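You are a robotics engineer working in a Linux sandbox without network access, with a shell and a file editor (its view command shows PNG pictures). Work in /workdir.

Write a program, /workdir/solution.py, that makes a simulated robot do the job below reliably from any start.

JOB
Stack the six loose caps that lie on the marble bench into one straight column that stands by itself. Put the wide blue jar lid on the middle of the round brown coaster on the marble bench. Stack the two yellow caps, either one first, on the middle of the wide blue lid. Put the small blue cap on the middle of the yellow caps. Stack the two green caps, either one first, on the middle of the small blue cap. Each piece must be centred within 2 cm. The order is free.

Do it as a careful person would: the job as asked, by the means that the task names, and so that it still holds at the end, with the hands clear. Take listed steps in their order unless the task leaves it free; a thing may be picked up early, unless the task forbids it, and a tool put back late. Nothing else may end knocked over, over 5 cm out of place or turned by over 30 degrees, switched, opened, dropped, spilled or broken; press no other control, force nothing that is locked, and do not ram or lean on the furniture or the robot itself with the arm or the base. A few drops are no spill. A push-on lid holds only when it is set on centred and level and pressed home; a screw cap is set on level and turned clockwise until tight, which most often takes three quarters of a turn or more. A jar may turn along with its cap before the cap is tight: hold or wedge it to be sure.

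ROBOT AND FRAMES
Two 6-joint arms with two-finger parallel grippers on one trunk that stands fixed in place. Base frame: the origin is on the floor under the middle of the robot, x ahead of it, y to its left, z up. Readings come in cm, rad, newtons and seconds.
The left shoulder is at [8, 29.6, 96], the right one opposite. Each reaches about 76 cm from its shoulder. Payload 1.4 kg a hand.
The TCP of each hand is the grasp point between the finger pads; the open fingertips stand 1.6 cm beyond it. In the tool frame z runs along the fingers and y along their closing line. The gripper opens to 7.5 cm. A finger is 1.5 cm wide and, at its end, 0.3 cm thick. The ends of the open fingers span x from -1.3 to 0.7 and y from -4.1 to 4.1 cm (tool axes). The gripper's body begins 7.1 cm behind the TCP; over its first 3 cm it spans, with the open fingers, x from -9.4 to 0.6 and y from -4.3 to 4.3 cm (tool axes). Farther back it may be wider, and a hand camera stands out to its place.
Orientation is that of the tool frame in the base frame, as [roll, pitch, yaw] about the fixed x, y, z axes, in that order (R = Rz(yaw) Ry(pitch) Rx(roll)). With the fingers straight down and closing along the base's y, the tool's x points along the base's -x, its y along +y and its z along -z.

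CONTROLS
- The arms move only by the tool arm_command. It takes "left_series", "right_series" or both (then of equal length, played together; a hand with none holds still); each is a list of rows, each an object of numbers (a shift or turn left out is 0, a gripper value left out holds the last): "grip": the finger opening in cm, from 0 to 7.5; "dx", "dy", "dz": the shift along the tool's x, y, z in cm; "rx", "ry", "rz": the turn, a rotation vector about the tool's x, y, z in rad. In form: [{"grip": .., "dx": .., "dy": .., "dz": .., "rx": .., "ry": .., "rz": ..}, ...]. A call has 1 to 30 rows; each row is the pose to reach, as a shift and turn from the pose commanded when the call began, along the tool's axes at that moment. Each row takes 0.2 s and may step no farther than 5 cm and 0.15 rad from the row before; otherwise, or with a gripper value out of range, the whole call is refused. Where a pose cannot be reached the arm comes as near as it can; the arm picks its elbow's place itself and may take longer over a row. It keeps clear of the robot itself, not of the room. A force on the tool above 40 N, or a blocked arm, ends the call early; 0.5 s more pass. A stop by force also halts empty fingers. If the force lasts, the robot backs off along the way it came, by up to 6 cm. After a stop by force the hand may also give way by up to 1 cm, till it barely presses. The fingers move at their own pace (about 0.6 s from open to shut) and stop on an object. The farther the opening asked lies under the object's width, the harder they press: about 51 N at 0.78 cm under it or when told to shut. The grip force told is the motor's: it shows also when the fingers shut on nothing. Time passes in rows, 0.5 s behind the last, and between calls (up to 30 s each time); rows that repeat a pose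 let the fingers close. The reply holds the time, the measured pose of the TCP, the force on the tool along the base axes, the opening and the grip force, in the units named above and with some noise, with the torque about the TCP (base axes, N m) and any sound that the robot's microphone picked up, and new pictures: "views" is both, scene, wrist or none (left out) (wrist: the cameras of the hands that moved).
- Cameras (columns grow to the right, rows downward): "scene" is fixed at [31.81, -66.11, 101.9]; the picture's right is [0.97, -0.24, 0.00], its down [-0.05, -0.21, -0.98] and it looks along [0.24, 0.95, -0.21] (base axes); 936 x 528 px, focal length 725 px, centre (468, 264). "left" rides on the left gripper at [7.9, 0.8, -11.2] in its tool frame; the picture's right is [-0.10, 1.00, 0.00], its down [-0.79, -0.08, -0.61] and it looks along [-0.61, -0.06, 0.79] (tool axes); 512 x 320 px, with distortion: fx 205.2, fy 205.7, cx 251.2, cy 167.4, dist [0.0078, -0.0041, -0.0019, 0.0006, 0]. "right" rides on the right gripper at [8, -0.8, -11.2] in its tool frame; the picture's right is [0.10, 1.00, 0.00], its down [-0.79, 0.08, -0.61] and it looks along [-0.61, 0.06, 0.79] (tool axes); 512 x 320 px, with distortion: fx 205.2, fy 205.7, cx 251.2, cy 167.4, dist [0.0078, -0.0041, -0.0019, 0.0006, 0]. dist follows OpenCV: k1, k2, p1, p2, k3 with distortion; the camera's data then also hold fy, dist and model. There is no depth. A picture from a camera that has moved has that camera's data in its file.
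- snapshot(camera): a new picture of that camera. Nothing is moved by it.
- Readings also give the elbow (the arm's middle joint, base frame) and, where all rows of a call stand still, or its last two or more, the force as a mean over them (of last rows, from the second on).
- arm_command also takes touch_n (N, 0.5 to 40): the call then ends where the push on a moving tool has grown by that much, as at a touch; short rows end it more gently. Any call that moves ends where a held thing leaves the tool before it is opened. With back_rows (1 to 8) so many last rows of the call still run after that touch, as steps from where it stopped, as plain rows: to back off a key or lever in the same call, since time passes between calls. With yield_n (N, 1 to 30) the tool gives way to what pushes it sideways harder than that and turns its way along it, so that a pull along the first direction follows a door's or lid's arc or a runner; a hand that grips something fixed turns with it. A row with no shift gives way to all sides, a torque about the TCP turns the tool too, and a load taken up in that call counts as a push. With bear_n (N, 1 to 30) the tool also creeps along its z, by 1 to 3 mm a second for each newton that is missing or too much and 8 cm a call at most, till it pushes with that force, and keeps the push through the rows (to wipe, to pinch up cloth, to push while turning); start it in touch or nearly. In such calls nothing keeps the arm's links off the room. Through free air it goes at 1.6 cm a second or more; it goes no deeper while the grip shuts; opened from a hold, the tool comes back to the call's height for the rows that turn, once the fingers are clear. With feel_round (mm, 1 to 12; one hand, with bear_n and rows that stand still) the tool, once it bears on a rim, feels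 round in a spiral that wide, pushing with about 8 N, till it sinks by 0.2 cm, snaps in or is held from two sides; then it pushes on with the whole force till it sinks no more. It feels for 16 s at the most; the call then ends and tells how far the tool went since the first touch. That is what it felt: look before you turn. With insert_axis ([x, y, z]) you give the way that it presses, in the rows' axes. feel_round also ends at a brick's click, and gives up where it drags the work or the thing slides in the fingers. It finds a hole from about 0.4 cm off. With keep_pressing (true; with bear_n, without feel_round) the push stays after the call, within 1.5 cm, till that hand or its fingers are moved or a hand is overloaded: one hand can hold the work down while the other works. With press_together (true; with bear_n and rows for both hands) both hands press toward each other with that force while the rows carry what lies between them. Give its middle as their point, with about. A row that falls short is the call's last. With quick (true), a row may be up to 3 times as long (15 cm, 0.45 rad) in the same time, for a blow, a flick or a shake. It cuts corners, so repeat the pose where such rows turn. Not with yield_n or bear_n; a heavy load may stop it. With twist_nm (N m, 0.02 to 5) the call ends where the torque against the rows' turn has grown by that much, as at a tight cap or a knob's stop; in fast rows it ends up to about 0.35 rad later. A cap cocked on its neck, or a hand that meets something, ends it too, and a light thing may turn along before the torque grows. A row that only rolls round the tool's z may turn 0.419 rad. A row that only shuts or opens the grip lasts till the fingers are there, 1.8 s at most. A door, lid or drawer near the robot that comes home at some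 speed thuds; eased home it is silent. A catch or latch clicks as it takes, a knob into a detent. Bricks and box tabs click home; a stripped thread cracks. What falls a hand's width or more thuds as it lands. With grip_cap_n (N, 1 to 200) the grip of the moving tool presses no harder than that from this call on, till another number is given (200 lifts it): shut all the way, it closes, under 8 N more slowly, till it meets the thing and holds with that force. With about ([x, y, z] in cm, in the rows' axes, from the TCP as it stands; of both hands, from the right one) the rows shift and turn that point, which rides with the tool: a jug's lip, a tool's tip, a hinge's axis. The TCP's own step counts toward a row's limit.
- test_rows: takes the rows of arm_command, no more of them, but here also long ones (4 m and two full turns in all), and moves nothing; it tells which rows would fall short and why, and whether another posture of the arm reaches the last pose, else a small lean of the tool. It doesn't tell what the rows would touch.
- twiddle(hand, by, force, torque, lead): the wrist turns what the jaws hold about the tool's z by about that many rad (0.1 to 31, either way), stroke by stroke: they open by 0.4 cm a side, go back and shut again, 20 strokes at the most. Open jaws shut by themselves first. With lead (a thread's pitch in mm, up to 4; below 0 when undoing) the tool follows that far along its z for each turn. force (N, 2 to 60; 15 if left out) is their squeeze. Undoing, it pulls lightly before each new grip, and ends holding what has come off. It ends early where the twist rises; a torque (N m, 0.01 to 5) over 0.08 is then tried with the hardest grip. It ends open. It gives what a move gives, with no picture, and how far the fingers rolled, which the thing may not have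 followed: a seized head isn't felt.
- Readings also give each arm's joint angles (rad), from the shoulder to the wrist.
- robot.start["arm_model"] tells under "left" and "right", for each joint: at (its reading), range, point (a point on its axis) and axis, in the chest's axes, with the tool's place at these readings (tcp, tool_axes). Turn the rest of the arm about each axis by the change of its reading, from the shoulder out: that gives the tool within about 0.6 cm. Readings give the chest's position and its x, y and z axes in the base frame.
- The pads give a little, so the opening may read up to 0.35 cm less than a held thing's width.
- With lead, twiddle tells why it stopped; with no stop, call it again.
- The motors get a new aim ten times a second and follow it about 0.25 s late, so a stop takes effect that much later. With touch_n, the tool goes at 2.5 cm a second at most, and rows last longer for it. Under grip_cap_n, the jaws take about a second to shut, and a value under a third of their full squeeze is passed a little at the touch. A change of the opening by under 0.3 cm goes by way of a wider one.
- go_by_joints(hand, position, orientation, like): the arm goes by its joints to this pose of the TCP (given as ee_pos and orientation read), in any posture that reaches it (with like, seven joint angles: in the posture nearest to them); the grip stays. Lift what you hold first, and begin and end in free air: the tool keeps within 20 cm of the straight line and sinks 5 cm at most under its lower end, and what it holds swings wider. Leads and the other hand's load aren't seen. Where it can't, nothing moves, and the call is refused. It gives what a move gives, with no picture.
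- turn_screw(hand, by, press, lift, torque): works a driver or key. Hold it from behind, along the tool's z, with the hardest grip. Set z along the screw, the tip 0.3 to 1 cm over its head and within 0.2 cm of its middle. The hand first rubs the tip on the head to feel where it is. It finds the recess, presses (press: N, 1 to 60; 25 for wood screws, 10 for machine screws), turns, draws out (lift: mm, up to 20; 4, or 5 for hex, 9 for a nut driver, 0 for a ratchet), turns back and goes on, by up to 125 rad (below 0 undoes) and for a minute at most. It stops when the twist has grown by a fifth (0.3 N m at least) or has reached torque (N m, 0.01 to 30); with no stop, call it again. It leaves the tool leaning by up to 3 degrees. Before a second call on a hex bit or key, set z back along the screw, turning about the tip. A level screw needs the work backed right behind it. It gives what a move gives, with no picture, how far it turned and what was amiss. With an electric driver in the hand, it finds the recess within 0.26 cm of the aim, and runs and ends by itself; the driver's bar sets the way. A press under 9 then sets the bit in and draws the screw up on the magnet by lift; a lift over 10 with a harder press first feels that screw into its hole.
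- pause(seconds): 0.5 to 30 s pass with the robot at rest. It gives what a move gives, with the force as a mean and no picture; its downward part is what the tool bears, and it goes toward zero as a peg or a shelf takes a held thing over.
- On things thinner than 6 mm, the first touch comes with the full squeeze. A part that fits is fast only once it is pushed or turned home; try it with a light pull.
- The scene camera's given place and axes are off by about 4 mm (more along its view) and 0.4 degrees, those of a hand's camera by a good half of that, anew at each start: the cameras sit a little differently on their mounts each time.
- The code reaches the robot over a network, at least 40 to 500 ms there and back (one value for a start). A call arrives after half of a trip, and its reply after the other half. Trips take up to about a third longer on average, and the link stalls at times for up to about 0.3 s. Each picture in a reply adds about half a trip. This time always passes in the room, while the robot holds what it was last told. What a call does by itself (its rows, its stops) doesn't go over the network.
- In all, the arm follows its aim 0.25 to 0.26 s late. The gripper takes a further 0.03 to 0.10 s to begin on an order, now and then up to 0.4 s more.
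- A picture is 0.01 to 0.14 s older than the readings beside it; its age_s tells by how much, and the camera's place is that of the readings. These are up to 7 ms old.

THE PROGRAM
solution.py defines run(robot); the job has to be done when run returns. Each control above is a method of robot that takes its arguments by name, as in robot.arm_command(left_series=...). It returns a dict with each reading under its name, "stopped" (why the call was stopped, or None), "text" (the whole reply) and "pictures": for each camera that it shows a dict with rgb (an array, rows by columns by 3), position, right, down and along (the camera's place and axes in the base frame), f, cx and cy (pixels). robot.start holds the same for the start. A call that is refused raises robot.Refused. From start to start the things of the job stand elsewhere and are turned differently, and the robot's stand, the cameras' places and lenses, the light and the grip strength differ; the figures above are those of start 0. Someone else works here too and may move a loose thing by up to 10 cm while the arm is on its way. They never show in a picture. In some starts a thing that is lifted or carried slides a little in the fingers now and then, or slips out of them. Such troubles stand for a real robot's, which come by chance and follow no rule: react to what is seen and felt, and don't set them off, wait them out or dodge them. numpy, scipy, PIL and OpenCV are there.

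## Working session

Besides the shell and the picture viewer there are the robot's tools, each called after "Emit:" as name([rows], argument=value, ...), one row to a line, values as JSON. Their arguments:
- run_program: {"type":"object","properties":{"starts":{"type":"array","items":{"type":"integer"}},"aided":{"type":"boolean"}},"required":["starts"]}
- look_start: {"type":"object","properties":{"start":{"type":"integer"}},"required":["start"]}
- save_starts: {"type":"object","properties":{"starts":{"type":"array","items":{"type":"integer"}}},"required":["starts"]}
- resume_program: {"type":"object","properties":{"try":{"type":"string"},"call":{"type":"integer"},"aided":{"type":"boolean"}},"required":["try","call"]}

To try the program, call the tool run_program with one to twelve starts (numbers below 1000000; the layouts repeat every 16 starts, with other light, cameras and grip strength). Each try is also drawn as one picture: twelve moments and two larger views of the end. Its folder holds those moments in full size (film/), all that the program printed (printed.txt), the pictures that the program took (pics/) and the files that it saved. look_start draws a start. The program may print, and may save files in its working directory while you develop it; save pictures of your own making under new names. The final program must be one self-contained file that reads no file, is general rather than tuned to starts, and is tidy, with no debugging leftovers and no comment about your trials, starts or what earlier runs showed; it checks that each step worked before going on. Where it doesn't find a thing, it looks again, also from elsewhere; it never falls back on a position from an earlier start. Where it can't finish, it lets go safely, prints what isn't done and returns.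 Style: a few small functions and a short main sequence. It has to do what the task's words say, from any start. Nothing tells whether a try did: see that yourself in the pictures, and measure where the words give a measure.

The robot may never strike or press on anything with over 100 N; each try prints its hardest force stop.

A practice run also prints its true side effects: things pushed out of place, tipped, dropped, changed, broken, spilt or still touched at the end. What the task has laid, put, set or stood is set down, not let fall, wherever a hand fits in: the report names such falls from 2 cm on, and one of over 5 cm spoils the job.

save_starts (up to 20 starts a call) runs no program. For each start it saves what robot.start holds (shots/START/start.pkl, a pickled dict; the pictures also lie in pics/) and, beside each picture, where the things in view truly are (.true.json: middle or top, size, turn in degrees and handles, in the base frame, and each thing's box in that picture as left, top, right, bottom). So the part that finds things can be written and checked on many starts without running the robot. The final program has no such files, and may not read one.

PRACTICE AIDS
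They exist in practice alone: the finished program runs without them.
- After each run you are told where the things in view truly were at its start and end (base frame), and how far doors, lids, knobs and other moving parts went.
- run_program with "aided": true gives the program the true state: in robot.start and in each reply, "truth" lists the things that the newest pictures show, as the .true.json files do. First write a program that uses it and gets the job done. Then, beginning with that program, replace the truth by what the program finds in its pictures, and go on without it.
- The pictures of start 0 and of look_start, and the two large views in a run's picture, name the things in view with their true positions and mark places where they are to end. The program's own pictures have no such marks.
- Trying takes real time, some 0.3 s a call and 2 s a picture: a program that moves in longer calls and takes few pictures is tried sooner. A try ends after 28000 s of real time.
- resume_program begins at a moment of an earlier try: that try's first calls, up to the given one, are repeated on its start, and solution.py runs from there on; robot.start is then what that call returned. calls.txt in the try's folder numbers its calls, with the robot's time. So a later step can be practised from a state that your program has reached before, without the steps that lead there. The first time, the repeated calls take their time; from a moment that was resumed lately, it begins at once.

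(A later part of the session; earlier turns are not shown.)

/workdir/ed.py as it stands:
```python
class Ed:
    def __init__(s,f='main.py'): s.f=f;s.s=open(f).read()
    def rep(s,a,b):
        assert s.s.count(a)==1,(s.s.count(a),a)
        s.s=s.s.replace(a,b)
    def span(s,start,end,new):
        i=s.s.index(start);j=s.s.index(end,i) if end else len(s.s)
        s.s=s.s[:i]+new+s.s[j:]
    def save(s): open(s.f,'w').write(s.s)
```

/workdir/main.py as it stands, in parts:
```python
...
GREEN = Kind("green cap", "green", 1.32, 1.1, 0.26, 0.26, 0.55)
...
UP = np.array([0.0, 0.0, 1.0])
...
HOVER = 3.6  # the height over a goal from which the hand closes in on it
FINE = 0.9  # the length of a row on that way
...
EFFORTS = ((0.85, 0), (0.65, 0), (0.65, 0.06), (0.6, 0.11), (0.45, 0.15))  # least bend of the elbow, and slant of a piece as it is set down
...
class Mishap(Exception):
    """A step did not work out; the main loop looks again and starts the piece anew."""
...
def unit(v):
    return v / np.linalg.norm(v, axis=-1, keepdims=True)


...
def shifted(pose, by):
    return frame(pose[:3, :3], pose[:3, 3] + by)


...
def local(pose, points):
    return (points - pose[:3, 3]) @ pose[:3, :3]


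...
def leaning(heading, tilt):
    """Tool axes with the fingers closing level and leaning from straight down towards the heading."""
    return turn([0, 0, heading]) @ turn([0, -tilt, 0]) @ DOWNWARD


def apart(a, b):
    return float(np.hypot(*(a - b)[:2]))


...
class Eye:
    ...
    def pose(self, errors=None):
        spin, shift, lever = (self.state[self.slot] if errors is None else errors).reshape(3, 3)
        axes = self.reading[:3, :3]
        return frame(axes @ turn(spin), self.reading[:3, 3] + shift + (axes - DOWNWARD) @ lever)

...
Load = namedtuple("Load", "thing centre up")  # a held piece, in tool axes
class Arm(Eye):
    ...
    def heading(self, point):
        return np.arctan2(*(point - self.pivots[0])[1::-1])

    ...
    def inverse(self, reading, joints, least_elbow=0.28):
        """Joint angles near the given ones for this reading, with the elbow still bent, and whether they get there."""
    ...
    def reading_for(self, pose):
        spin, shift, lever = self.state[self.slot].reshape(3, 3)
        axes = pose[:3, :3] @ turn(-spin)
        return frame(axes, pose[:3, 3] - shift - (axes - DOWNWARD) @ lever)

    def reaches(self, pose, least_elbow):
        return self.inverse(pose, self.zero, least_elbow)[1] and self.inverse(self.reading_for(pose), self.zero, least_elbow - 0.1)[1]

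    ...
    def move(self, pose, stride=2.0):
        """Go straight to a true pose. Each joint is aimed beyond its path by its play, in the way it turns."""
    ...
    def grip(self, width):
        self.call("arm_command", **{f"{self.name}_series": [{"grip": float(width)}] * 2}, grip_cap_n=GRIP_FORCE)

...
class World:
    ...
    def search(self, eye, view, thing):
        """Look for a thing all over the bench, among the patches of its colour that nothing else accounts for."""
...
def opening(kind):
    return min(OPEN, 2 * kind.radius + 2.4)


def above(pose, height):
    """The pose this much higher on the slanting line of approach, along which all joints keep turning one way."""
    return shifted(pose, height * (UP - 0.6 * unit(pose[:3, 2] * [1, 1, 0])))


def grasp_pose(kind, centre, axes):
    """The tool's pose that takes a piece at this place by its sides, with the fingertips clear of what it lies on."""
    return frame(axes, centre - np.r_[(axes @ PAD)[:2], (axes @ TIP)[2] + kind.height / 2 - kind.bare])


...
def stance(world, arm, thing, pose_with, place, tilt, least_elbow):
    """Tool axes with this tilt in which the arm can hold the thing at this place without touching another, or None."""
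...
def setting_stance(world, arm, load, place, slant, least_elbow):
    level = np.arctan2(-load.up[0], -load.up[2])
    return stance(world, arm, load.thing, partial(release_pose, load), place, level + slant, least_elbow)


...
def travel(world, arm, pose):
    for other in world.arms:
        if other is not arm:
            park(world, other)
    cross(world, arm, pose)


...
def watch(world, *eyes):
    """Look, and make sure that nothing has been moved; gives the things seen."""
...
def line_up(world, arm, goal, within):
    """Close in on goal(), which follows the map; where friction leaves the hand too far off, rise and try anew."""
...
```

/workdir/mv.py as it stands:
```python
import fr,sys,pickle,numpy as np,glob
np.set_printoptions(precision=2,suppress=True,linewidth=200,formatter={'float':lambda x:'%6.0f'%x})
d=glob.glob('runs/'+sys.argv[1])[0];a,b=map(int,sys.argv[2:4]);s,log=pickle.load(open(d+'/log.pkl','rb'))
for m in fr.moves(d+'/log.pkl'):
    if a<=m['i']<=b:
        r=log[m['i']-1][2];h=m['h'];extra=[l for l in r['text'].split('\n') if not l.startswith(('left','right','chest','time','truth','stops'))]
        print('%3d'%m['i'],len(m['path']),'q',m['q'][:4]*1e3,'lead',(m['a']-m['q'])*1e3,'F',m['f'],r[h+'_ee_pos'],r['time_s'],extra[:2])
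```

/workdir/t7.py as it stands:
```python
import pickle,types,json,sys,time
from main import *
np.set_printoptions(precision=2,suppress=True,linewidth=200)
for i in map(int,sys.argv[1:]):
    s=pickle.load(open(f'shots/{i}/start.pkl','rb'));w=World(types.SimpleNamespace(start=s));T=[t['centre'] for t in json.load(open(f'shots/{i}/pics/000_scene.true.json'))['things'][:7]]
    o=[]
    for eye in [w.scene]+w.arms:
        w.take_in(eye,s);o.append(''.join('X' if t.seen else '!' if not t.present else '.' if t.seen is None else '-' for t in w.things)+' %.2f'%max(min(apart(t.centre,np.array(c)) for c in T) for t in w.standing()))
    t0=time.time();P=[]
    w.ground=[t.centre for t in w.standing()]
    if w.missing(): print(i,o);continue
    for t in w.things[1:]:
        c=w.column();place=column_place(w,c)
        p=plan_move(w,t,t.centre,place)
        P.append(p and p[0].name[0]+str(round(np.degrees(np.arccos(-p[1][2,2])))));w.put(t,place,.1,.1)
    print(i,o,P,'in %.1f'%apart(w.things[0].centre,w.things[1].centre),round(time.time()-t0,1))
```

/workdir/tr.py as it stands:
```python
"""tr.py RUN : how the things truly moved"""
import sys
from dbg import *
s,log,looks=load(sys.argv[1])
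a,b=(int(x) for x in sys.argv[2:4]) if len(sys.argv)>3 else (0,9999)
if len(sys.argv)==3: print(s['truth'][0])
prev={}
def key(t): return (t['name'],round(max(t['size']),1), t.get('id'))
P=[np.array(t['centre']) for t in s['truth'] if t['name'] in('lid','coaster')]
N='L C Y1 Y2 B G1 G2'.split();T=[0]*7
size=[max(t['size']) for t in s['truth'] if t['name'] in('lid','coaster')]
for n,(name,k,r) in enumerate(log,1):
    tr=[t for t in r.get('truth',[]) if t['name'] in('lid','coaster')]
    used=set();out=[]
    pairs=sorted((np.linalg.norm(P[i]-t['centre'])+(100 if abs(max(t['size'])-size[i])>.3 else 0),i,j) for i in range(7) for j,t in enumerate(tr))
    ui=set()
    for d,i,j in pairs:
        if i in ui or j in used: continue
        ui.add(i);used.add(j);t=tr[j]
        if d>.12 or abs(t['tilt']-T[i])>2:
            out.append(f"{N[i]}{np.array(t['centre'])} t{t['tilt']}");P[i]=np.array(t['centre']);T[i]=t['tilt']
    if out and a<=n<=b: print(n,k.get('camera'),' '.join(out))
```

```bash
cd /workdir; python t20.py '012*'; grep -n -B12 -A14 MISHAP runs/012_start28/trace.txt | cut -c1-170; python tr.py 012_start28 0 100
```

```text
012_start25   62 yellow gap  0.15 off 0.28 -> 0.28 moved 0.00 under moved 0.00 q3 0.95 handdz -0.00
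012_start25   89 yellow gap  0.20 off 0.32 -> 0.32 moved 0.00 under moved 0.00 q3 0.82 handdz 0.12
012_start22   35 wide b gap  0.20 off 0.22 -> 0.10 moved 0.14 under moved 0.00 q3 0.84 handdz 0.19
012_start25   35 wide b gap  0.20 off 0.14 -> 0.42 moved 0.28 under moved 0.00 q3 0.93 handdz 0.00
012_start17   92 yellow gap  0.30 off 0.00 -> 0.00 moved 0.00 under moved 0.00 q3 0.90 handdz 0.00
012_start24   99 yellow gap  0.30 off 0.14 -> 0.14 moved 0.00 under moved 0.00 q3 0.99 handdz -0.00
012_start24  127 small  gap  0.30 off 0.30 -> 0.20 moved 0.10 under moved 0.00 q3 1.03 handdz 0.00
012_start25  114 small  gap  0.30 off 0.22 -> 0.22 moved 0.00 under moved 0.00 q3 0.95 handdz 0.00
012_start32  196 small  gap  0.30 off 0.10 -> 0.14 moved 0.10 under moved 0.00 q3 1.07 handdz 0.05
012_start17  206 green  gap  0.30 off 0.32 -> 0.32 moved 0.00 under moved 0.00 q3 0.93 handdz -0.05
012_start25  164 green  gap  0.30 off 0.10 -> 0.10 moved 0.00 under moved 0.00 q3 0.92 handdz 0.12
012_start17   37 wide b gap  0.30 off 0.10 -> 0.10 moved 0.14 under moved 0.00 q3 0.88 handdz 0.03
012_start20   38 wide b gap  0.30 off 0.10 -> 0.10 moved 0.00 under moved 0.00 q3 1.14 handdz 0.00
012_start24   37 wide b gap  0.30 off 0.22 -> 0.42 moved 0.22 under moved 0.00 q3 0.88 handdz -0.00
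012_start17   67 yellow gap  0.35 off 0.22 -> 0.14 moved 0.10 under moved 0.00 q3 0.90 handdz -0.08
012_start28   62 yellow gap  0.35 off 0.14 -> 0.10 moved 0.10 under moved 0.00 q3 0.51 handdz 0.08
012_start17  156 small  gap  0.40 off 0.00 -> 0.00 moved 0.00 under moved 0.00 q3 0.90 handdz -0.06
012_start22   93 yellow gap  0.40 off 0.32 -> 0.32 moved 0.00 under moved 0.00 q3 0.71 handdz -0.40
012_start22  118 small  gap  0.40 off 0.22 -> 0.22 moved 0.00 under moved 0.00 q3 0.71 handdz 0.08
012_start24  152 green  gap  0.40 off 0.22 -> 0.22 moved 0.00 under moved 0.00 q3 1.01 handdz 0.02
012_start25  139 green  gap  0.40 off 0.10 -> 0.10 moved 0.00 under moved 0.00 q3 0.92 handdz 0.06
012_start28   87 yellow gap  0.40 off 0.10 -> 0.10 moved 0.00 under moved 0.00 q3 0.68 handdz -0.02
012_start28  113 small  gap  0.40 off 0.22 -> 0.22 moved 0.00 under moved 0.00 q3 0.74 handdz -0.06
012_start30  123 yellow gap  0.40 off 0.20 -> 0.20 moved 0.00 under moved 0.00 q3 0.86 handdz -0.00
012_start30  149 small  gap  0.40 off 0.14 -> 0.14 moved 0.00 under moved 0.00 q3 0.85 handdz 0.08
012_start30   35 wide b gap  0.40 off 0.10 -> 0.22 moved 0.14 under moved 0.00 q3 0.96 handdz 0.09
012_start32   37 wide b gap  0.40 off 1.02 -> 0.91 moved 0.32 under moved 0.00 q3 0.89 handdz -0.05
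012_start22   62 yellow gap  0.45 off 0.10 -> 0.10 moved 0.00 under moved 0.00 q3 0.75 handdz 0.15
012_start30   98 yellow gap  0.45 off 0.36 -> 0.36 moved 0.00 under moved 0.00 q3 0.90 handdz -0.25
012_start17  181 green  gap  0.50 off 0.22 -> 0.14 moved 0.10 under moved 0.00 q3 0.90 handdz 0.05
012_start20  112 yellow gap  0.50 off 0.22 -> 0.20 moved 0.10 under moved 0.00 q3 1.09 handdz 0.01
012_start22  143 green  gap  0.50 off 0.32 -> 0.32 moved 0.00 under moved 0.00 q3 0.85 handdz -0.00
012_start30  174 green  gap  0.50 off 0.14 -> 0.14 moved 0.00 under moved 0.00 q3 0.87 handdz -0.04
012_start32  104 yellow gap  0.50 off 0.10 -> 0.00 moved 0.10 under moved 0.00 q3 0.82 handdz -0.18
012_start20  196 green  gap  0.50 off 0.22 -> 0.22 moved 0.00 under moved 0.00 q3 1.14 handdz 0.09
012_start28   37 wide b gap  0.50 off 0.00 -> 0.22 moved 0.22 under moved 0.00 q3 0.69 handdz 0.00
012_start28  210 green  gap  0.50 off 0.28 -> 0.28 moved 0.00 under moved 0.00 q3 0.55 handdz 0.00
012_start30  199 green  gap  0.50 off 0.20 -> 0.00 moved 0.20 under moved 0.00 q3 0.84 handdz -0.02
012_start20   87 yellow gap  0.55 off 0.10 -> 0.10 moved 0.00 under moved 0.00 q3 1.13 handdz -0.00
012_start24   72 yellow gap  0.55 off 0.22 -> 0.22 moved 0.00 under moved 0.00 q3 1.09 handdz -0.21
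012_start20  143 small  gap  0.60 off 0.10 -> 0.22 moved 0.14 under moved 0.00 q3 0.79 handdz 0.01
012_start20  170 green  gap  0.60 off 0.22 -> 0.32 moved 0.10 under moved 0.00 q3 1.11 handdz 0.08
012_start28  185 green  gap  0.60 off 0.14 -> 0.22 moved 0.10 under moved 0.00 q3 0.54 handdz -0.08
012_start32  163 small  gap  0.60 off 0.14 -> 0.22 moved 0.10 under moved 0.00 q3 0.90 handdz -0.18
012_start32  222 green  gap  0.60 off 0.14 -> 0.14 moved 0.10 under moved 0.10 q3 0.90 handdz -0.09
012_start22  176 green  gap  0.60 off 0.20 -> 0.20 moved 0.00 under moved 0.00 q3 0.84 handdz -0.03
012_start24  181 green  gap  0.60 off 0.42 -> 0.42 moved 0.00 under moved 0.00 q3 1.00 handdz -0.11
012_start32  255 green  gap  0.60 off 0.10 -> 0.00 moved 0.10 under moved 0.00 q3 0.87 handdz 0.05
012_start32   79 yellow gap  0.65 off 0.22 -> 0.22 moved 0.00 under moved 0.00 q3 0.90 handdz -0.12
115-    mv#134 miss [-0. -0. -1.] q3 0.61
116-  look#135 left .LY.B.^ [69.13  5.34 82.2 ] load [ 0.54 -0.    1.23] pitch 49 w 2.64 est-true [-0.17  0.2  -0.08] tilt 3 
117-    mv#136 miss [-2.  2. -5.] q3 0.46
118-  look#137 left .LY.B.^ [69.77  5.04 81.66] load [0.55 0.01 1.22] pitch 49 w 2.64 est-true [-0.13  0.11 -0.01] tilt 4 
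119-    mv#138 miss [-0.  2. -3.] q3 0.40
120-    mv#139 miss [-5.  2. -9.] q3 0.68
121-    mv#140 miss [-2.  1. -6.] q3 0.51
122-  look#141 left .LY.B.^ [69.8   5.1  81.72] load [ 0.54 -0.    1.23] pitch 49 w 2.64 est-true [-0.19  0.15 -0.05] tilt 4 
123-    mv#142 miss [-1. -3. -4.] q3 0.53
124-    mv#143 miss [ 4. -3. 12.] q3 0.71
125-    mv#144 miss [1. 0. 1.] q3 0.48
126-  look#145 left ...!b.^ [69.69  5.03 81.43] load [ 0.58 -0.    1.19] pitch 49 w 2.64 est-true [-0.55  0.21 -0.75] tilt 4 
127:MISHAP 145 the yellow cap is not where it was
128-RECOVER 145
129-  look#148 left .LY!B.^ [67.92  5.77 82.89] load [ 0.56 -0.    1.2 ] pitch 49 w 2.64 est-true [-0.23  0.15 -0.  ] tilt 2 
130-  look#149 scene CLY!BG^    
131-SET #149 [52.67 -5.92 72.55] tilt 49 swing -0
132-  look#152 scene CLY!B.^    
133-  look#153 left CLY!BG^ [50.22 -4.17 77.29] load [0.57 0.   1.17] pitch 49 w 2.64 est-true [-0.47  0.34 -0.01] tilt 0 
134-    mv#154 miss [-3.  3. -2.] q3 1.52
135-  look#155 left CLY!BG^ [51.51 -5.14 76.2 ] load [0.58 0.   1.14] pitch 49 w 2.64 est-true [-0.5   0.37  0.02] tilt 0 
136-    mv#156 miss [1. 0. 1.] q3 1.50
137-  look#157 left CLY!BG^ [51.73 -5.33 74.79] load [ 0.55 -0.01  1.2 ] pitch 49 w 2.64 est-true [-0.44  0.23 -0.01] tilt 0 
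138-    mv#158 miss [ 0. -0.  1.] q3 1.46
139-  look#159 left CLYYBG^ [52.17 -5.5  73.9 ] load [ 0.56 -0.01  1.19] pitch 49 w 2.64 est-true [-0.41  0.27 -0.01] tilt 0 
140-    grip#160 5.0 -> 5.04
141-  look#163 scene CLY.BGG    
26 None L[47.8 20.  75.5] t0
28 None L[68.2  5.7 77.8] t3
31 None L[69.3  5.1 76.3] t3
33 None L[69.9  4.8 75.2] t3
35 None L[70.4  4.7 74.4] t3
37 None L[70.6  4.6 73.9] t0
50 None Y1[60.  20.1 72.7] t0
51 None Y1[59.9 20.2 74.7] t0
53 None Y1[68.6  5.5 79.2] t3
56 None Y1[69.4  5.1 78. ] t3
58 None Y1[70.   4.9 76.9] t3
60 None Y1[70.5  4.5 76.2] t3
62 None Y1[70.5  4.6 75.8] t0
75 None Y2[45.   8.9 72.7] t0
76 None Y2[44.8  9.  74.8] t0
78 None Y2[68.3  5.1 81. ] t3
81 None Y2[69.3  4.8 79.5] t3
83 None Y2[69.7  4.8 78.3] t3
85 None Y2[70.5  4.5 77.5] t3
87 None Y2[70.5  4.5 77.1] t0
```

View /workdir/runs/012_start32/film.png

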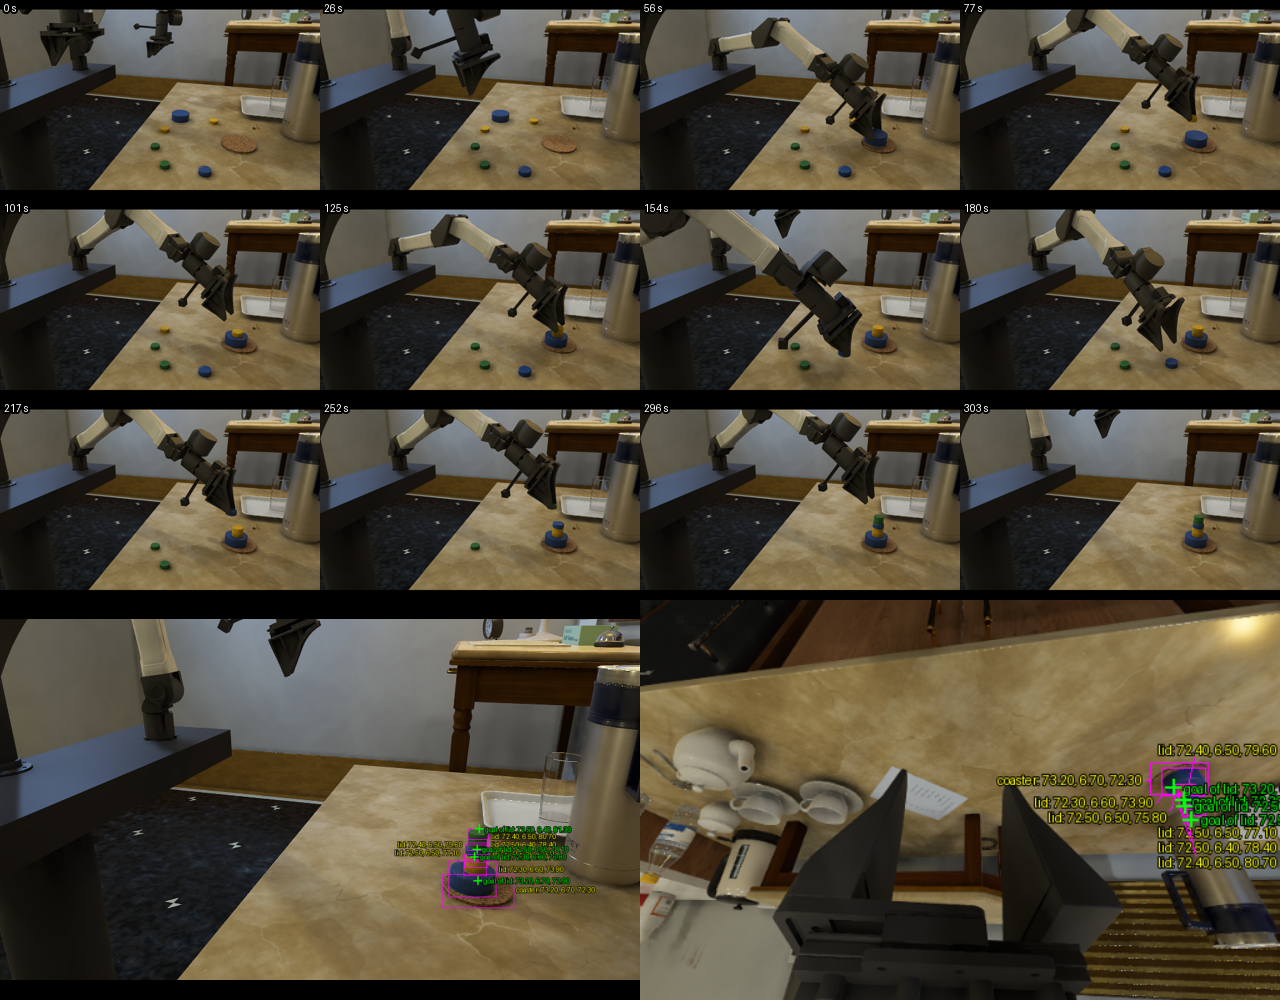

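```bash
cd /workdir && sed -n 1,135p runs/012_start28/trace.txt | grep -v "look#.*scene" | cut -c1-150 | tail -75; python tr.py 012_start28 128 160; python mv.py 012_start28 130 148
```

```text
    grip#62 5.4 -> 5.46
  look#66 left CLY.B.. [65.94  6.38 81.16]   
MAP 3 C[70.12  4.89 72.31] L[70.3  4.8 73.9] Y[70.3   4.72 75.86] Y[44.61  9.28 72.66] B[59.7  -9.82 72.65] G[44.64 -1.77 72.56] G[49.66 -9.82 72.54]
PICK #66 t=73.0 yellow cap [44.61  9.28 72.66] left tilt 52 swing 0
    grip#68 5.4 -> 5.46
  look#70 left C..YBGG [41.71 10.81 77.53]   
    mv#71 miss [ 1. -0.  2.] q3 2.37
  look#72 left C..Y.GG [42.75 10.27 75.5 ]   
    mv#73 miss [-0. -1.  2.] q3 2.31
  look#74 left C..Y.GG [43.79  9.74 73.7 ]   
    grip#75 0.0 -> 3.09
  look#77 left C.Y^BGG [43.7   9.71 75.99] load [0.3  0.06 1.59] pitch 52 w 3.09 est-true [-0.13  0.25 -0.02] tilt 0 
SET #77 [70.31  4.74 77.16] tilt 55 swing 0
  look#80 left CLY^... [67.22  5.62 82.12] load [0.34 0.   1.45] pitch 52 w 3.09 est-true [-0.14  0.16  0.02] tilt 3 
    mv#81 miss [-0.  3. -1.] q3 0.87
  look#82 left CLY^... [68.26  5.26 80.65] load [ 0.28 -0.01  1.57] pitch 52 w 3.09 est-true [0.02 0.05 0.02] tilt 3 
    mv#83 miss [0. 0. 2.] q3 0.81
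  look#84 left CLY^... [68.69  5.36 79.4 ] load [0.4  0.   1.37] pitch 52 w 3.09 est-true [-0.18  0.23 -0.01] tilt 3 
    mv#85 miss [-0.  2. -0.] q3 0.67
  look#86 left CLY^... [69.51  5.   78.64] load [0.51 0.01 1.22] pitch 52 w 3.09 est-true [-0.33  0.25  0.02] tilt 3 
    grip#87 5.4 -> 5.49
  look#91 left .LYY... [66.77  6.22 83.45]   
MAP 4 C[70.1   4.92 72.31] L[70.27  4.82 73.89] Y[70.23  4.76 75.87] Y[70.28  4.71 77.17] B[59.69 -9.84 72.65] G[44.59 -1.78 72.55] G[49.62 -9.85 72.5
PICK #91 t=95.5 small blue cap [59.69 -9.84 72.65] left tilt 52 swing 0
    grip#93 5.5 -> 5.49
  look#95 left .LYYB.G [57.22 -7.94 77.42]   
    mv#96 miss [ 1.  1. -1.] q3 1.00
  look#97 left ....B.G [58.07 -8.76 75.71]   
    mv#98 miss [-0. -1. -1.] q3 0.88
  look#99 left ....B.G [58.94 -9.33 73.9 ]   
    grip#100 0.0 -> 3.06
  look#102 left ....^.G [58.68 -9.16 75.54] load [0.5  0.   1.46] pitch 52 w 3.06 est-true [-0.35  0.24  0.05] tilt 1 
SET #102 [70.27  4.73 78.47] tilt 56 swing 0
  look#106 left .LYY^.. [67.47  5.79 83.36] load [0.48 0.01 1.52] pitch 52 w 3.06 est-true [-0.21  0.14 -0.09] tilt 3 
    mv#107 miss [-0. -1.  0.] q3 0.89
  look#108 left .LYY^.. [68.32  5.57 82.22] load [0.5  0.01 1.46] pitch 52 w 3.06 est-true [-0.21  0.14 -0.12] tilt 4 
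    mv#109 miss [-1.  2.  1.] q3 0.79
  look#110 left CLYY^.. [69.04  5.27 80.96] load [0.51 0.01 1.47] pitch 52 w 3.06 est-true [-0.19  0.14 -0.1 ] tilt 3 
    mv#111 miss [1. 1. 1.] q3 0.74
  look#112 left CLY.^.. [69.33  5.14 79.93] load [0.55 0.02 1.37] pitch 52 w 3.06 est-true [-0.3   0.16 -0.1 ] tilt 4 
    grip#113 5.5 -> 5.46
  look#117 left .LY.B.. [66.38  6.43 84.34]   
MAP 5 C[70.09  4.88 72.31] L[70.3   4.83 73.88] Y[70.2   4.79 75.88] Y[70.25  4.69 77.17] B[70.18  4.93 78.46] G[44.55 -1.79 72.56] G[49.61 -9.8  72.5
PICK #117 t=117.2 green cap [49.61 -9.8  72.55] left tilt 49 swing 0
    grip#119 5.0 -> 5.04
  look#121 left .LY..GG [47.36 -7.68 77.23]   
    mv#122 miss [-0.  0.  0.] q3 1.53
  look#123 left .....GG [48.22 -8.52 75.34]   
    mv#124 miss [ 1. -0.  1.] q3 1.46
  look#125 left .....GG [48.9  -9.23 73.61]   
    grip#126 0.0 -> 2.64
  look#128 left ......^ [48.97 -9.35 75.72] load [ 0.55 -0.    1.21] pitch 49 w 2.64 est-true [-0.43  0.28  0.12] tilt 0 
SET #128 [70.21  4.86 79.66] tilt 53 swing 0
  look#131 left .LY.B.^ [67.59  5.85 84.83] load [ 0.53 -0.    1.25] pitch 49 w 2.64 est-true [-0.19  0.2  -0.05] tilt 4 
    mv#132 miss [1. 0. 1.] q3 0.74
  look#133 left .LY.B.^ [68.38  5.58 83.1 ] load [ 0.55 -0.    1.23] pitch 49 w 2.64 est-true [-0.22  0.15 -0.09] tilt 3 
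    mv#134 miss [-0. -0. -1.] q3 0.61
  look#135 left .LY.B.^ [69.13  5.34 82.2 ] load [ 0.54 -0.    1.23] pitch 49 w 2.64 est-true [-0.17  0.2  -0.08] tilt 3 
    mv#136 miss [-2.  2. -5.] q3 0.46
  look#137 left .LY.B.^ [69.77  5.04 81.66] load [0.55 0.01 1.22] pitch 49 w 2.64 est-true [-0.13  0.11 -0.01] tilt 4 
    mv#138 miss [-0.  2. -3.] q3 0.40
    mv#139 miss [-5.  2. -9.] q3 0.68
    mv#140 miss [-2.  1. -6.] q3 0.51
  look#141 left .LY.B.^ [69.8   5.1  81.72] load [ 0.54 -0.    1.23] pitch 49 w 2.64 est-true [-0.19  0.15 -0.05] tilt 4 
    mv#142 miss [-1. -3. -4.] q3 0.53
    mv#143 miss [ 4. -3. 12.] q3 0.71
    mv#144 miss [1. 0. 1.] q3 0.48
  look#145 left ...!b.^ [69.69  5.03 81.43] load [ 0.58 -0.    1.19] pitch 49 w 2.64 est-true [-0.55  0.21 -0.75] tilt 4 
MISHAP 145 the yellow cap is not where it was
RECOVER 145
  look#148 left .LY!B.^ [67.92  5.77 82.89] load [ 0.56 -0.    1.2 ] pitch 49 w 2.64 est-true [-0.23  0.15 -0.  ] tilt 2 
SET #149 [52.67 -5.92 72.55] tilt 49 swing -0
  look#153 left CLY!BG^ [50.22 -4.17 77.29] load [0.57 0.   1.17] pitch 49 w 2.64 est-true [-0.47  0.34 -0.01] tilt 0 
    mv#154 miss [-3.  3. -2.] q3 1.52
  look#155 left CLY!BG^ [51.51 -5.14 76.2 ] load [0.58 0.   1.14] pitch 49 w 2.64 est-true [-0.5   0.37  0.02] tilt 0 
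129 None G2[68.4  5.4 83.7] t4
132 None G2[69.2  5.2 82. ] t3
134 None G2[69.9  4.9 81.1] t3
136 None G2[70.5  4.7 80.5] t4
138 None G2[70.8  4.6 82.4] t5
139 None G2[68.7  5.5 79.6] t2
140 None G2[70.6  4.7 80.6] t4
142 None G2[70.4  4.9 81.5] t4
143 None G2[69.2  5.3 80.2] t2
144 None G2[70.8  4.6 81. ] t4
146 None G2[68.5  5.5 81.3] t2
147 None G2[68.7  5.4 81.7] t2
150 None G2[51.1 -4.8 79.6] t0
151 None G2[51.1 -4.8 76.1] t0
154 None G2[52.4 -5.8 75. ] t0
156 None G2[52.6 -5.9 73.6] t0
158 None G2[53.  -6.1 72.7] t0
160 None G2[53.  -6.1 72.5] t0
132 3 q [   365   1223    737    302] lead [    -4     18    -18      7      2      4] F [-11.1, 3.9, 0.7] [68.97, 5.74, 82.51] 134.3 []
134 2 q [   363   1306    606    353] lead [    -3      7     12    -15     -2      4] F [-13.7, 5.0, 2.3] [69.67, 5.38, 81.64] 135.4 []
136 2 q [   365   1389    463    403] lead [     2     -5     45    -28      4      4] F [2.0, -0.5, 1.5] [70.32, 5.0, 81.13] 136.7 []
138 2 q [   367   1393    403    459] lead [     1    -31     35    -24     -2     -0] F [11.2, -3.3, -2.0] [70.32, 4.93, 82.48] 137.8 []
139 2 q [   367   1258    675    295] lead [     3     -8     11     19      5      4] F [11.0, -3.8, -0.7] [69.81, 5.21, 82.81] 138.8 []
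140 3 q [   368   1368    508    372] lead [     2     18     -4      7      5      4] F [-0.6, 0.3, 1.6] [70.29, 4.96, 81.15] 140.0 []
142 2 q [   363   1335    525    382] lead [     1      4    -36     18      1     -0] F [10.7, -4.3, -0.8] [70.36, 5.29, 82.51] 141.2 []
143 2 q [   368   1264    714    302] lead [     4    -16    -22      8      3      7] F [-11.0, 4.6, -1.1] [68.82, 5.53, 80.83] 142.2 []
144 2 q [   370   1388    482    400] lead [     2     -6     32    -27      3      7] F [-0.8, 0.3, 0.1] [70.01, 4.99, 80.51] 143.2 []
146 3 q [   367   1210    759    311] lead [    -0    -23      1     -8     -2     -2] F [3.0, -1.5, -3.0] [68.46, 5.78, 82.44] 144.6 []
```

```bash
cd /workdir && for r in runs/012_*; do echo $r $(grep -c MISHAP $r/trace.txt) $(grep END $r/trace.txt) $(awk '/^PICK|^SET/{if(k)printf "%s%d ",k,n; k=substr($1,1,1);n=0} /mv#/{n++} END{printf "%s%d",k,n}' $r/trace.txt); done; grep -h CAL runs/012_*/trace.txt | cut -c1-120; sed -n 1,200p runs/012_start32/trace.txt | grep -v "look#.*scene" | cut -c1-140 | sed -n 30,75p
```

```text
runs/012_start17 0 END 251.1 cpu 9 P2 S3 P5 S3 P2 S3 P2 S9 P2 S3 P2 S3 P2 S3
runs/012_start20 0 END 255.6 cpu 7 P2 S3 P2 S21 P2 S3 P5 S3 P2 S3 P2 S3
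runs/012_start22 0 END 180.2 cpu 7 P2 S3 P2 S3 P2 S6 P2 S3 P2 S3 P2 S9
runs/012_start24 0 END 230.9 cpu 6 P2 S3 P2 S9 P2 S3 P2 S3 P2 S3 P2 S6
runs/012_start25 0 END 179.2 cpu 6 P2 S3 P2 S3 P2 S3 P2 S3 P2 S3 P2 S3
runs/012_start28 1 END 207.5 cpu 9 P2 S3 P2 S3 P2 S3 P2 S3 P2 S9 S3 P2 S3 P2 S3
runs/012_start30 0 END 270.3 cpu 9 P2 S3 P2 S3 P2 S9 P2 S3 P2 S3 P2 S3 P2 S3
runs/012_start32 0 END 303.0 cpu 12 P2 S3 P2 S15 P2 S3 P2 S3 P2 S6 P2 S9 P2 S3 P2 S9
CAL left [ 0.1  -1.15  0.39] [ 0.28  0.22  0.13 -0.29  0.65 -0.08] mount [  7.82   1.07 -10.98]
CAL right [-0.09  3.97  1.41] [ 0.08 -0.04 -0.01  1.58 -0.4  -0.53] mount [  7.97  -1.06 -11.19]
CAL left [-0.36  5.88 -1.44] [-0.02 -0.24 -0.17  2.32  0.23 -0.74] mount [  8.21   0.52 -11.43]
CAL right [-0.73  4.72 -2.68] [ 0.13 -0.32  0.05  1.77 -0.16 -0.76] mount [  7.84  -0.65 -11.35]
CAL left [0.06 1.63 0.95] [-0.02 -0.27  0.19  0.68  0.25 -0.76] mount [  8.16   0.45 -11.08]
CAL right [ 1.18  1.01 -4.62] [ 0.05 -0.25  0.28  0.36  0.01 -0.43] mount [  8.28  -0.87 -11.43]
CAL left [-1.16  1.9   1.16] [ 0.1   0.1   0.09  0.53  0.44 -0.53] mount [  8.16   0.84 -10.98]
CAL right [-1.5   0.72  0.82] [ 0.03 -0.01  0.14  0.2  -0.24 -0.33] mount [  8.09  -0.82 -11.44]
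CAL left [-1.78  1.87  1.38] [ 0.16 -0.03  0.2   0.89  0.58 -0.37] mount [  8.19   0.88 -11.17]
CAL right [-0.53  1.14 -0.97] [ 0.09 -0.1   0.11  0.5  -0.37 -0.26] mount [  8.    -0.73 -11.57]
CAL left [-0.33 -2.23  1.46] [-0.15  0.11  0.15 -0.7  -0.46  0.03] mount [  7.86   0.71 -11.01]
CAL right [ 0.9   3.71 -0.41] [-0.06  0.04 -0.03  1.39  0.06 -0.72] mount [  8.24  -0.67 -10.95]
CAL left [-3.26  1.83  3.44] [-0.19 -0.17 -0.04  0.78 -0.32 -0.34] mount [  8.02   0.74 -11.52]
CAL right [-0.62  4.28  2.02] [-0.2   0.07 -0.17  1.28  0.41 -0.8 ] mount [  8.29  -0.86 -11.36]
CAL left [-1.53  3.84  1.67] [-0.01 -0.42  0.12  1.43  0.29 -0.56] mount [  8.05   0.45 -11.31]
CAL right [ 0.5  -0.32  0.38] [ 0.02 -0.15 -0.07 -0.29 -0.06 -0.31] mount [  7.64  -0.86 -10.71]
    mv#46 miss [0. 0. 2.] q3 1.72
  look#47 left CLY.... [62.8  20.34 75.5 ]   
    mv#48 miss [ 1. -0.  1.] q3 1.65
  look#49 left CLY.... [63.8  20.16 73.71]   
    grip#50 0.0 -> 3.07
  look#52 left CL^.... [63.68 20.23 75.49] load [0.33 0.   1.3 ] pitch 52 w 3.07 est-true [-0.22  0.09  0.12] tilt 0 
SET #52 [72.1   6.68 75.86] tilt 55 swing 0
  look#56 left CL^.B.. [69.48  7.78 80.86] load [ 0.22 -0.02  1.43] pitch 52 w 3.07 est-true [-0.03 -0.09  0.07] tilt 4 
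    mv#57 miss [-1.  0. -1.] q3 1.05
  look#58 left CL^.B.. [70.13  7.43 79.2 ] load [0.24 0.   1.46] pitch 52 w 3.07 est-true [ 0.04 -0.03 -0.03] tilt 4 
    mv#59 miss [-1.  1. -2.] q3 0.97
  look#60 left CL^.... [70.78  7.1  78.18] load [ 0.39 -0.01  1.21] pitch 52 w 3.07 est-true [-0.2   0.03 -0.03] tilt 3 
    mv#61 miss [-1. -0. -1.] q3 0.88
  look#62 left CL^.... [71.5   6.91 77.22] load [ 0.22 -0.04  1.41] pitch 52 w 3.07 est-true [0.06 0.03 0.03] tilt 3 
    mv#63 miss [ 1. -2.  4.] q3 0.87
    mv#64 miss [3. 1. 6.] q3 1.01
    mv#65 miss [-3.  0. -3.] q3 0.91
  look#66 left CL^.... [71.41  6.92 77.44] load [ 0.31 -0.02  1.31] pitch 52 w 3.07 est-true [-0.03  0.1   0.05] tilt 4 
    mv#67 miss [-2.  0.  0.] q3 0.88
    mv#68 miss [ 1. -1.  7.] q3 0.99
    mv#69 miss [-1.  3. -5.] q3 0.90
  look#70 left CL^.... [71.48  6.79 77.73] load [ 0.4  -0.01  1.19] pitch 52 w 3.07 est-true [-0.21  0.02  0.04] tilt 4 
    mv#71 miss [1. 1. 5.] q3 0.89
    mv#72 miss [ 1. -1.  5.] q3 0.98
    mv#73 miss [-1.  3. -2.] q3 0.88
  look#74 left CL^.... [71.57  6.76 77.37] load [ 0.3  -0.03  1.3 ] pitch 52 w 3.07 est-true [-0.09 -0.07 -0.01] tilt 4 
    mv#75 miss [ 0. -1.  4.] q3 0.86
    mv#76 miss [ 1. -1.  7.] q3 0.99
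    mv#77 miss [-2.  2. -3.] q3 0.90
  look#78 left CL^.... [71.52  6.82 77.49] load [ 0.36 -0.01  1.24] pitch 52 w 3.07 est-true [-0.2   0.04 -0.  ] tilt 4 
    grip#79 5.4 -> 5.47
  look#83 left CLY.B.. [68.34  7.94 81.25]   
MAP 3 C[73.08  6.76 72.29] L[72.09  6.7  73.91] Y[72.36  6.53 75.87] Y[49.75  9.02 72.66] B[64.82 -9.96 72.65] G[49.77 -1.98 72.56] G[54.8  
PICK #83 t=101.2 yellow cap [49.75  9.02 72.66] left tilt 52 swing -0
    grip#85 5.4 -> 5.47
  look#87 left CL.YBGG [47.08 10.58 77.52]   
    mv#88 miss [-0. -0.  1.] q3 2.26
  look#89 left CL.YBGG [47.97  9.85 75.52]   
    mv#90 miss [0. 1. 1.] q3 2.20
  look#91 left CL.Y.GG [48.96  9.28 73.67]   
    grip#92 0.0 -> 3.07
  look#94 left CL.^BGG [48.91  9.17 75.7 ] load [ 0.57 -0.01  1.06] pitch 52 w 3.07 est-true [-0.36 -0.05  0.1 ] tilt 0 
SET #94 [72.29  6.61 77.18] tilt 56 swing 0
  look#97 left CLY^B.. [69.56  7.12 82.17] load [ 0.65 -0.    0.82] pitch 52 w 3.07 est-true [-0.35  0.22  0.07] tilt 3 
    mv#98 miss [-0.  1. -1.] q3 0.94
  look#99 left CLY^... [70.9   6.94 80.51] load [ 0.54 -0.03  1.1 ] pitch 52 w 3.07 est-true [-0.14  0.11  0.05] tilt 3 
```

```bash
cd /workdir && for r in runs/012_*; do echo $r; awk '/^PICK|^SET/{if(n>(k=="P"?2:3))print k, l; k=substr($1,1,1);n=0;l=""} /mv#/{n++; s=$0; sub(/.*miss/,"",s); gsub(/\./,"",s); sub(/q3 /,"",s); l=l s} END{if(n>3)print k,l}' $r/trace.txt; done; cat > t24.py <<'E'
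import re,glob,sys,numpy as np
np.set_printoptions(precision=1,suppress=True)
F={}
for f in glob.glob(f'runs/{sys.argv[1]}/trace.txt'):
    for l in open(f):
        if l.startswith(('PICK','SET')): k=l[0];n=0
        m=re.search(r'miss \[(.*)\] q3 (.*)',l)
        if m:
            n+=1;F.setdefault((k,n if n<=(2 if k=='P' else 3) else 10+(n-(3 if k=='P' else 4))%int(sys.argv[2])),[]).append([float(x) for x in m[1].split()])
for k in sorted(F): X=np.array(F[k]);print(k,len(X),X.mean(0),X.std(0))
E
python t24.py '012*' 3
```

```text
runs/012_start17
P  [-0  1  1] 160 [ 1 -1  3] 152 [3 2 4] 154 [ 1 -0  3] 158 [0 2 2] 152
S  [-4 -1 -2] 154 [-2 -1 -1] 149 [-3 -2 -2] 146 [3 3 5] 147 [2 1 5] 154 [-3  1 -2] 148 [5 1 7] 149 [2 3 4] 154 [ 0  0 -1] 149
runs/012_start20
S  [-2 -1 -2] 122 [0 1 0] 118 [-1  0 -1] 113 [ 0 -2  4] 113 [3 1 5] 121 [-3  0 -3] 113 [2 1 7] 113 [ 2 -1  4] 122 [-2  1 -4] 113 [ 0 -1  5] 112 [ 2 -1  5] 121 [-2  1 -3] 113 [3 0 7] 111 [ 2 -1  4] 121 [-2  2 -5] 112 [ 2 -1  7] 111 [ 2 -2  5] 119 [-1  3 -4] 113 [-1  1  3] 110 [ 2 -3  7] 120 [-0  0 -2] 113
P  [-0  1  1] 187 [-1 -1  0] 180 [0 1 3] 180 [2 0 3] 186 [-2 -1 -2] 180
runs/012_start22
S  [-0 -1  0] 090 [-0 -1 -2] 084 [ 0  0 -0] 078 [2 1 7] 077 [2 0 5] 083 [-2  0 -1] 070
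S  [ 0 -0 -0] 097 [ 0 -2 -1] 090 [-1 -0 -2] 082 [-1 -0 -1] 079 [2 0 5] 093 [-2 -1 -5] 083 [2 2 8] 082 [ 1 -0  3] 092 [-2  1 -1] 084
runs/012_start24
S  [0 0 0] 117 [ 0 -1  0] 113 [3 1 1] 109 [1 2 2] 108 [1 0 2] 116 [2 3 1] 110 [ 2 -0  4] 109 [-0  1  2] 114 [-1 -2 -2] 109
S  [-2 -0  1] 107 [-0  1  2] 104 [-2 -3 -0] 100 [-3  0 -3] 097 [3 2 4] 108 [0 1 0] 101
runs/012_start25
runs/012_start28
S  [1 0 1] 074 [-0 -0 -1] 061 [-2  2 -5] 046 [-0  2 -3] 040 [-5  2 -9] 068 [-2  1 -6] 051 [-1 -3 -4] 053 [ 4 -3 12] 071 [1 0 1] 048
runs/012_start30
S  [-1  0  2] 100 [-1 -2 -1] 094 [-0 -1 -0] 089 [ 2  5 11] 088 [1 2 5] 099 [-2  1 -2] 090 [4 1 9] 090 [2 2 6] 099 [-1  2 -4] 091
runs/012_start32
S  [-1  0 -1] 105 [-1  1 -2] 097 [-1 -0 -1] 088 [ 1 -2  4] 087 [3 1 6] 101 [-3  0 -3] 091 [-2  0  0] 088 [ 1 -1  7] 099 [-1  3 -5] 090 [1 1 5] 089 [ 1 -1  5] 098 [-1  3 -2] 088 [ 0 -1  4] 086 [ 1 -1  7] 099 [-2  2 -3] 090
S  [-1  0 -4] 101 [ 1 -0  0] 098 [ 0 -0 -2] 091 [ 2 -1  6] 090 [ 3 -1  6] 101 [-3  0 -4] 090
S  [-2  0 -2] 116 [0 0 1] 111 [-2 -2 -1] 108 [2 1 7] 106 [ 2 -1  5] 117 [-2  2 -3] 108 [-0 -2  5] 106 [ 1 -1  4] 116 [-1  1 -0] 108
S  [-1  2 -1] 103 [-1 -0 -0] 098 [-1 -2 -1] 091 [-1  1 -2] 087 [ 2 -2  6] 095 [-2 -0 -1] 086 [0 0 1] 084 [ 2 -2  5] 096 [-1  1 -1] 087
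('P', 1) 53 [-0.2  0.1  0.8] [1.  1.  1.2]
('P', 2) 53 [-0.1  0.   0.6] [0.9 1.  1.1]
('P', 10) 2 [1.5 1.5 3.5] [1.5 0.5 0.5]
('P', 11) 2 [1.5 0.  3. ] [0.5 0.  0. ]
('P', 12) 2 [-1.   0.5  0. ] [1.  1.5 2. ]
('S', 1) 54 [-0.5  0.1 -0.1] [1.3 1.2 1.3]
('S', 2) 54 [-0.2 -0.   0.1] [1.1 1.1 1.1]
('S', 3) 54 [-0.3 -0.  -0.4] [1.1 1.2 1.2]
('S', 10) 27 [0.9 0.3 3.9] [1.8 1.7 3.9]
('S', 11) 27 [ 1.6 -0.2  4.6] [1.5 1.6 3.2]
('S', 12) 27 [-1.4  1.  -2.4] [1.2 1.2 1.8]
```

```bash
cd /workdir && cat > e1.py <<'E'
from ed import Ed
e=Ed()
e.span('AIR = 0.3','PAD = ','''AIR = 0.25  # left under a piece as it is let go, so that the hand never drags the column
# least bend of the elbow, and slant of a piece as it is set down; a nearly straight arm moves erratically
EASY = ((0.85, 0), (0.8, 0.05), (0.75, 0.1))
STRAINED = ((0.7, 0.15), (0.5, 0.2))
''')
e.rep('''        return self.inverse(pose, self.zero, least_elbow)[1] and self.inverse(self.reading_for(pose), self.zero, least_elbow - 0.1)[1]
''','''        return all(self.inverse(p, self.zero, least_elbow)[1] for p in (pose, self.reading_for(pose)))
''')
e.span('def plan_move','def free_spots','''def nearest_arm(world, point):
    return min(world.arms, key=lambda arm: apart(arm.pivots[0], point))


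def plan_move(world, thing, source, target):
    """The arm and tool axes, with the least tilt, to take a piece from one place so that it can be set down at another."""
    for least_elbow, slant in EASY + STRAINED:
        arms = world.arms if (least_elbow, slant) in EASY else [nearest_arm(world, target)]
        for tilt in np.radians(np.arange(22, 60, 3)):
            for arm in sorted(arms, key=lambda arm: (arm.parked, apart(arm.pivots[0], target))):
                load = Load(thing, local(grasp_pose(thing.kind, source, leaning(0, tilt)), source), leaning(0, tilt)[2])
                if setting_stance(world, arm, load, target, slant, least_elbow) is not None:
                    bend = least_elbow if arm is nearest_arm(world, source) else max(least_elbow, 0.75)
                    axes = stance(world, arm, thing, partial(grasp_pose, thing.kind), source, tilt, bend)
                    if axes is not None:
                        return arm, axes
    return None


''')
e.span('''    for inward in np.linspace(0, 1, 6):''','def column_place','''    arm = nearest_arm(world, point)
    for inward in np.linspace(0, 1, 6):
        near = point + inward * unit((arm.pivots[0] - point) * [1, 1, 0])
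        if arm.reaches(grasp_pose(GREEN, near + 8 * UP, leaning(arm.heading(point), 1.0)), 0.8):
            break
    return near


''')
e.span('def line_up','    arm.grip(0)','''def line_up(world, arm, goal, within):
    """Close in on goal(), which follows the map; where friction leaves the hand too far off, rise and try anew."""
    for attempt in range(6):
        for height in (2.1, 0.9, 0):
            arm.move(above(goal(), height), FINE)
            watch(world, arm)
        miss = arm.miss(goal())
        if np.hypot(*miss[:2]) < within + 0.03 * attempt and abs(miss[2]) < 0.22 + 0.03 * attempt:
            return
        arm.move(shifted(arm.pose(), UP), FINE)
    raise Mishap(f"the {arm.name} hand does not line up")


def pick_up(world, arm, thing, axes):
    kind = thing.kind

    def goal():
        return grasp_pose(kind, thing.centre, axes)
    travel(world, arm, above(goal(), HOVER))
    arm.grip(opening(kind))
    watch(world, world.scene)
    if thing not in watch(world, arm):
        raise Mishap(f"the {kind.name} is not seen in front of the fingers")
    line_up(world, arm, goal, 0.3)
''')
e.rep('''    for height in (2.0, 0.9):
        arm.move(above(goal(), height), FINE)
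        watch(world, arm)
''','')
e.rep("in EFFORTS + ((0.4, 0.22),):","in EASY + STRAINED:")
e.save()
E
python e1.py && python t7.py 0 1 2 4 5 6 7 12 14; grep -n "def pick_up" -A22 main.py
```

```text
0 ['XXXXXXX 0.52', '.XXXXXX 0.25', '.X.XXXX 0.21'] ['l55', 'l52', 'l52', None, 'l52', 'l52'] in 1.0 1.9
1 ['XXXXXXX 1.20', 'XX-XXX. 0.82', '.X..XXX 0.62'] ['l55', 'l49', 'l49', None, 'l49', 'l49'] in 0.0 1.4
2 ['XXXXXXX 0.53', 'XX.XXXX 0.34', '.XXXXXX 0.15'] ['l43', 'l43', 'l43', 'l49', 'l46', 'l46'] in 0.0 0.4
4 ['XXXXXXX 0.95', '.X.XXXX 0.62', '.X.XXXX 0.73'] ['l52', 'l52', 'l52', None, 'l52', 'l52'] in 0.0 1.0
5 ['XXX!XXX 0.53', 'XX.XXXX 0.40', 'XX-XXXX 0.20'] ['r49', 'l52', 'r49', 'r49', 'r49', 'r49'] in 0.0 0.5
6 ['XXXXXXX 0.60', '.XXXXXX 0.33', 'XX.XXXX 0.33'] ['r55', None, 'r52', 'r52', 'r52', 'r52'] in 0.0 1.6
7 ['XXXXXXX 1.18', 'XX-XX.. 0.70', 'XXXXXXX 0.80'] ['r52', 'r52', 'r52', 'r52', 'r52', 'r52'] in 0.0 0.5
12 ['XXXXXXX 0.61', 'XX-X... 0.59', '.X-XX.X 0.15'] ['l55', 'l49', 'l49', 'l52', 'l49', 'l49'] in 0.0 1.6
14 ['XXXXXXX 0.96', 'XX.XXXX 0.24', 'XX..XXX 0.21'] ['r52', None, 'r52', 'r52', 'r52', 'r52'] in 0.0 1.6
786:def pick_up(world, arm, thing, axes):
787-    kind = thing.kind
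788-
789-    def goal():
790-        return grasp_pose(kind, thing.centre, axes)
791-    travel(world, arm, above(goal(), HOVER))
792-    arm.grip(opening(kind))
793-    watch(world, world.scene)
794-    if thing not in watch(world, arm):
795-        raise Mishap(f"the {kind.name} is not seen in front of the fingers")
796-    line_up(world, arm, goal, 0.3)
797-    arm.grip(0)
798-    pose = arm.pose()
799-    if abs(arm.width - 2 * kind.radius) > 0.3:
800-        raise Mishap(f"the fingers closed to {arm.width} cm and not on the {kind.name}")
801-    arm.load = Load(thing, local(pose, thing.centre) * [1, 0, 1], unit(pose[2, :3] * [1, 0, 1]))
802-    thing.mapped = thing.present = False
803-    arm.move(shifted(pose, 2.2 * UP), stride=0.8)
804-    world.look(arm)
805-
806-
807-def set_down(world, arm, axes, place):
808-    """Set the held piece down with its centre at place(), which follows the map."""
```

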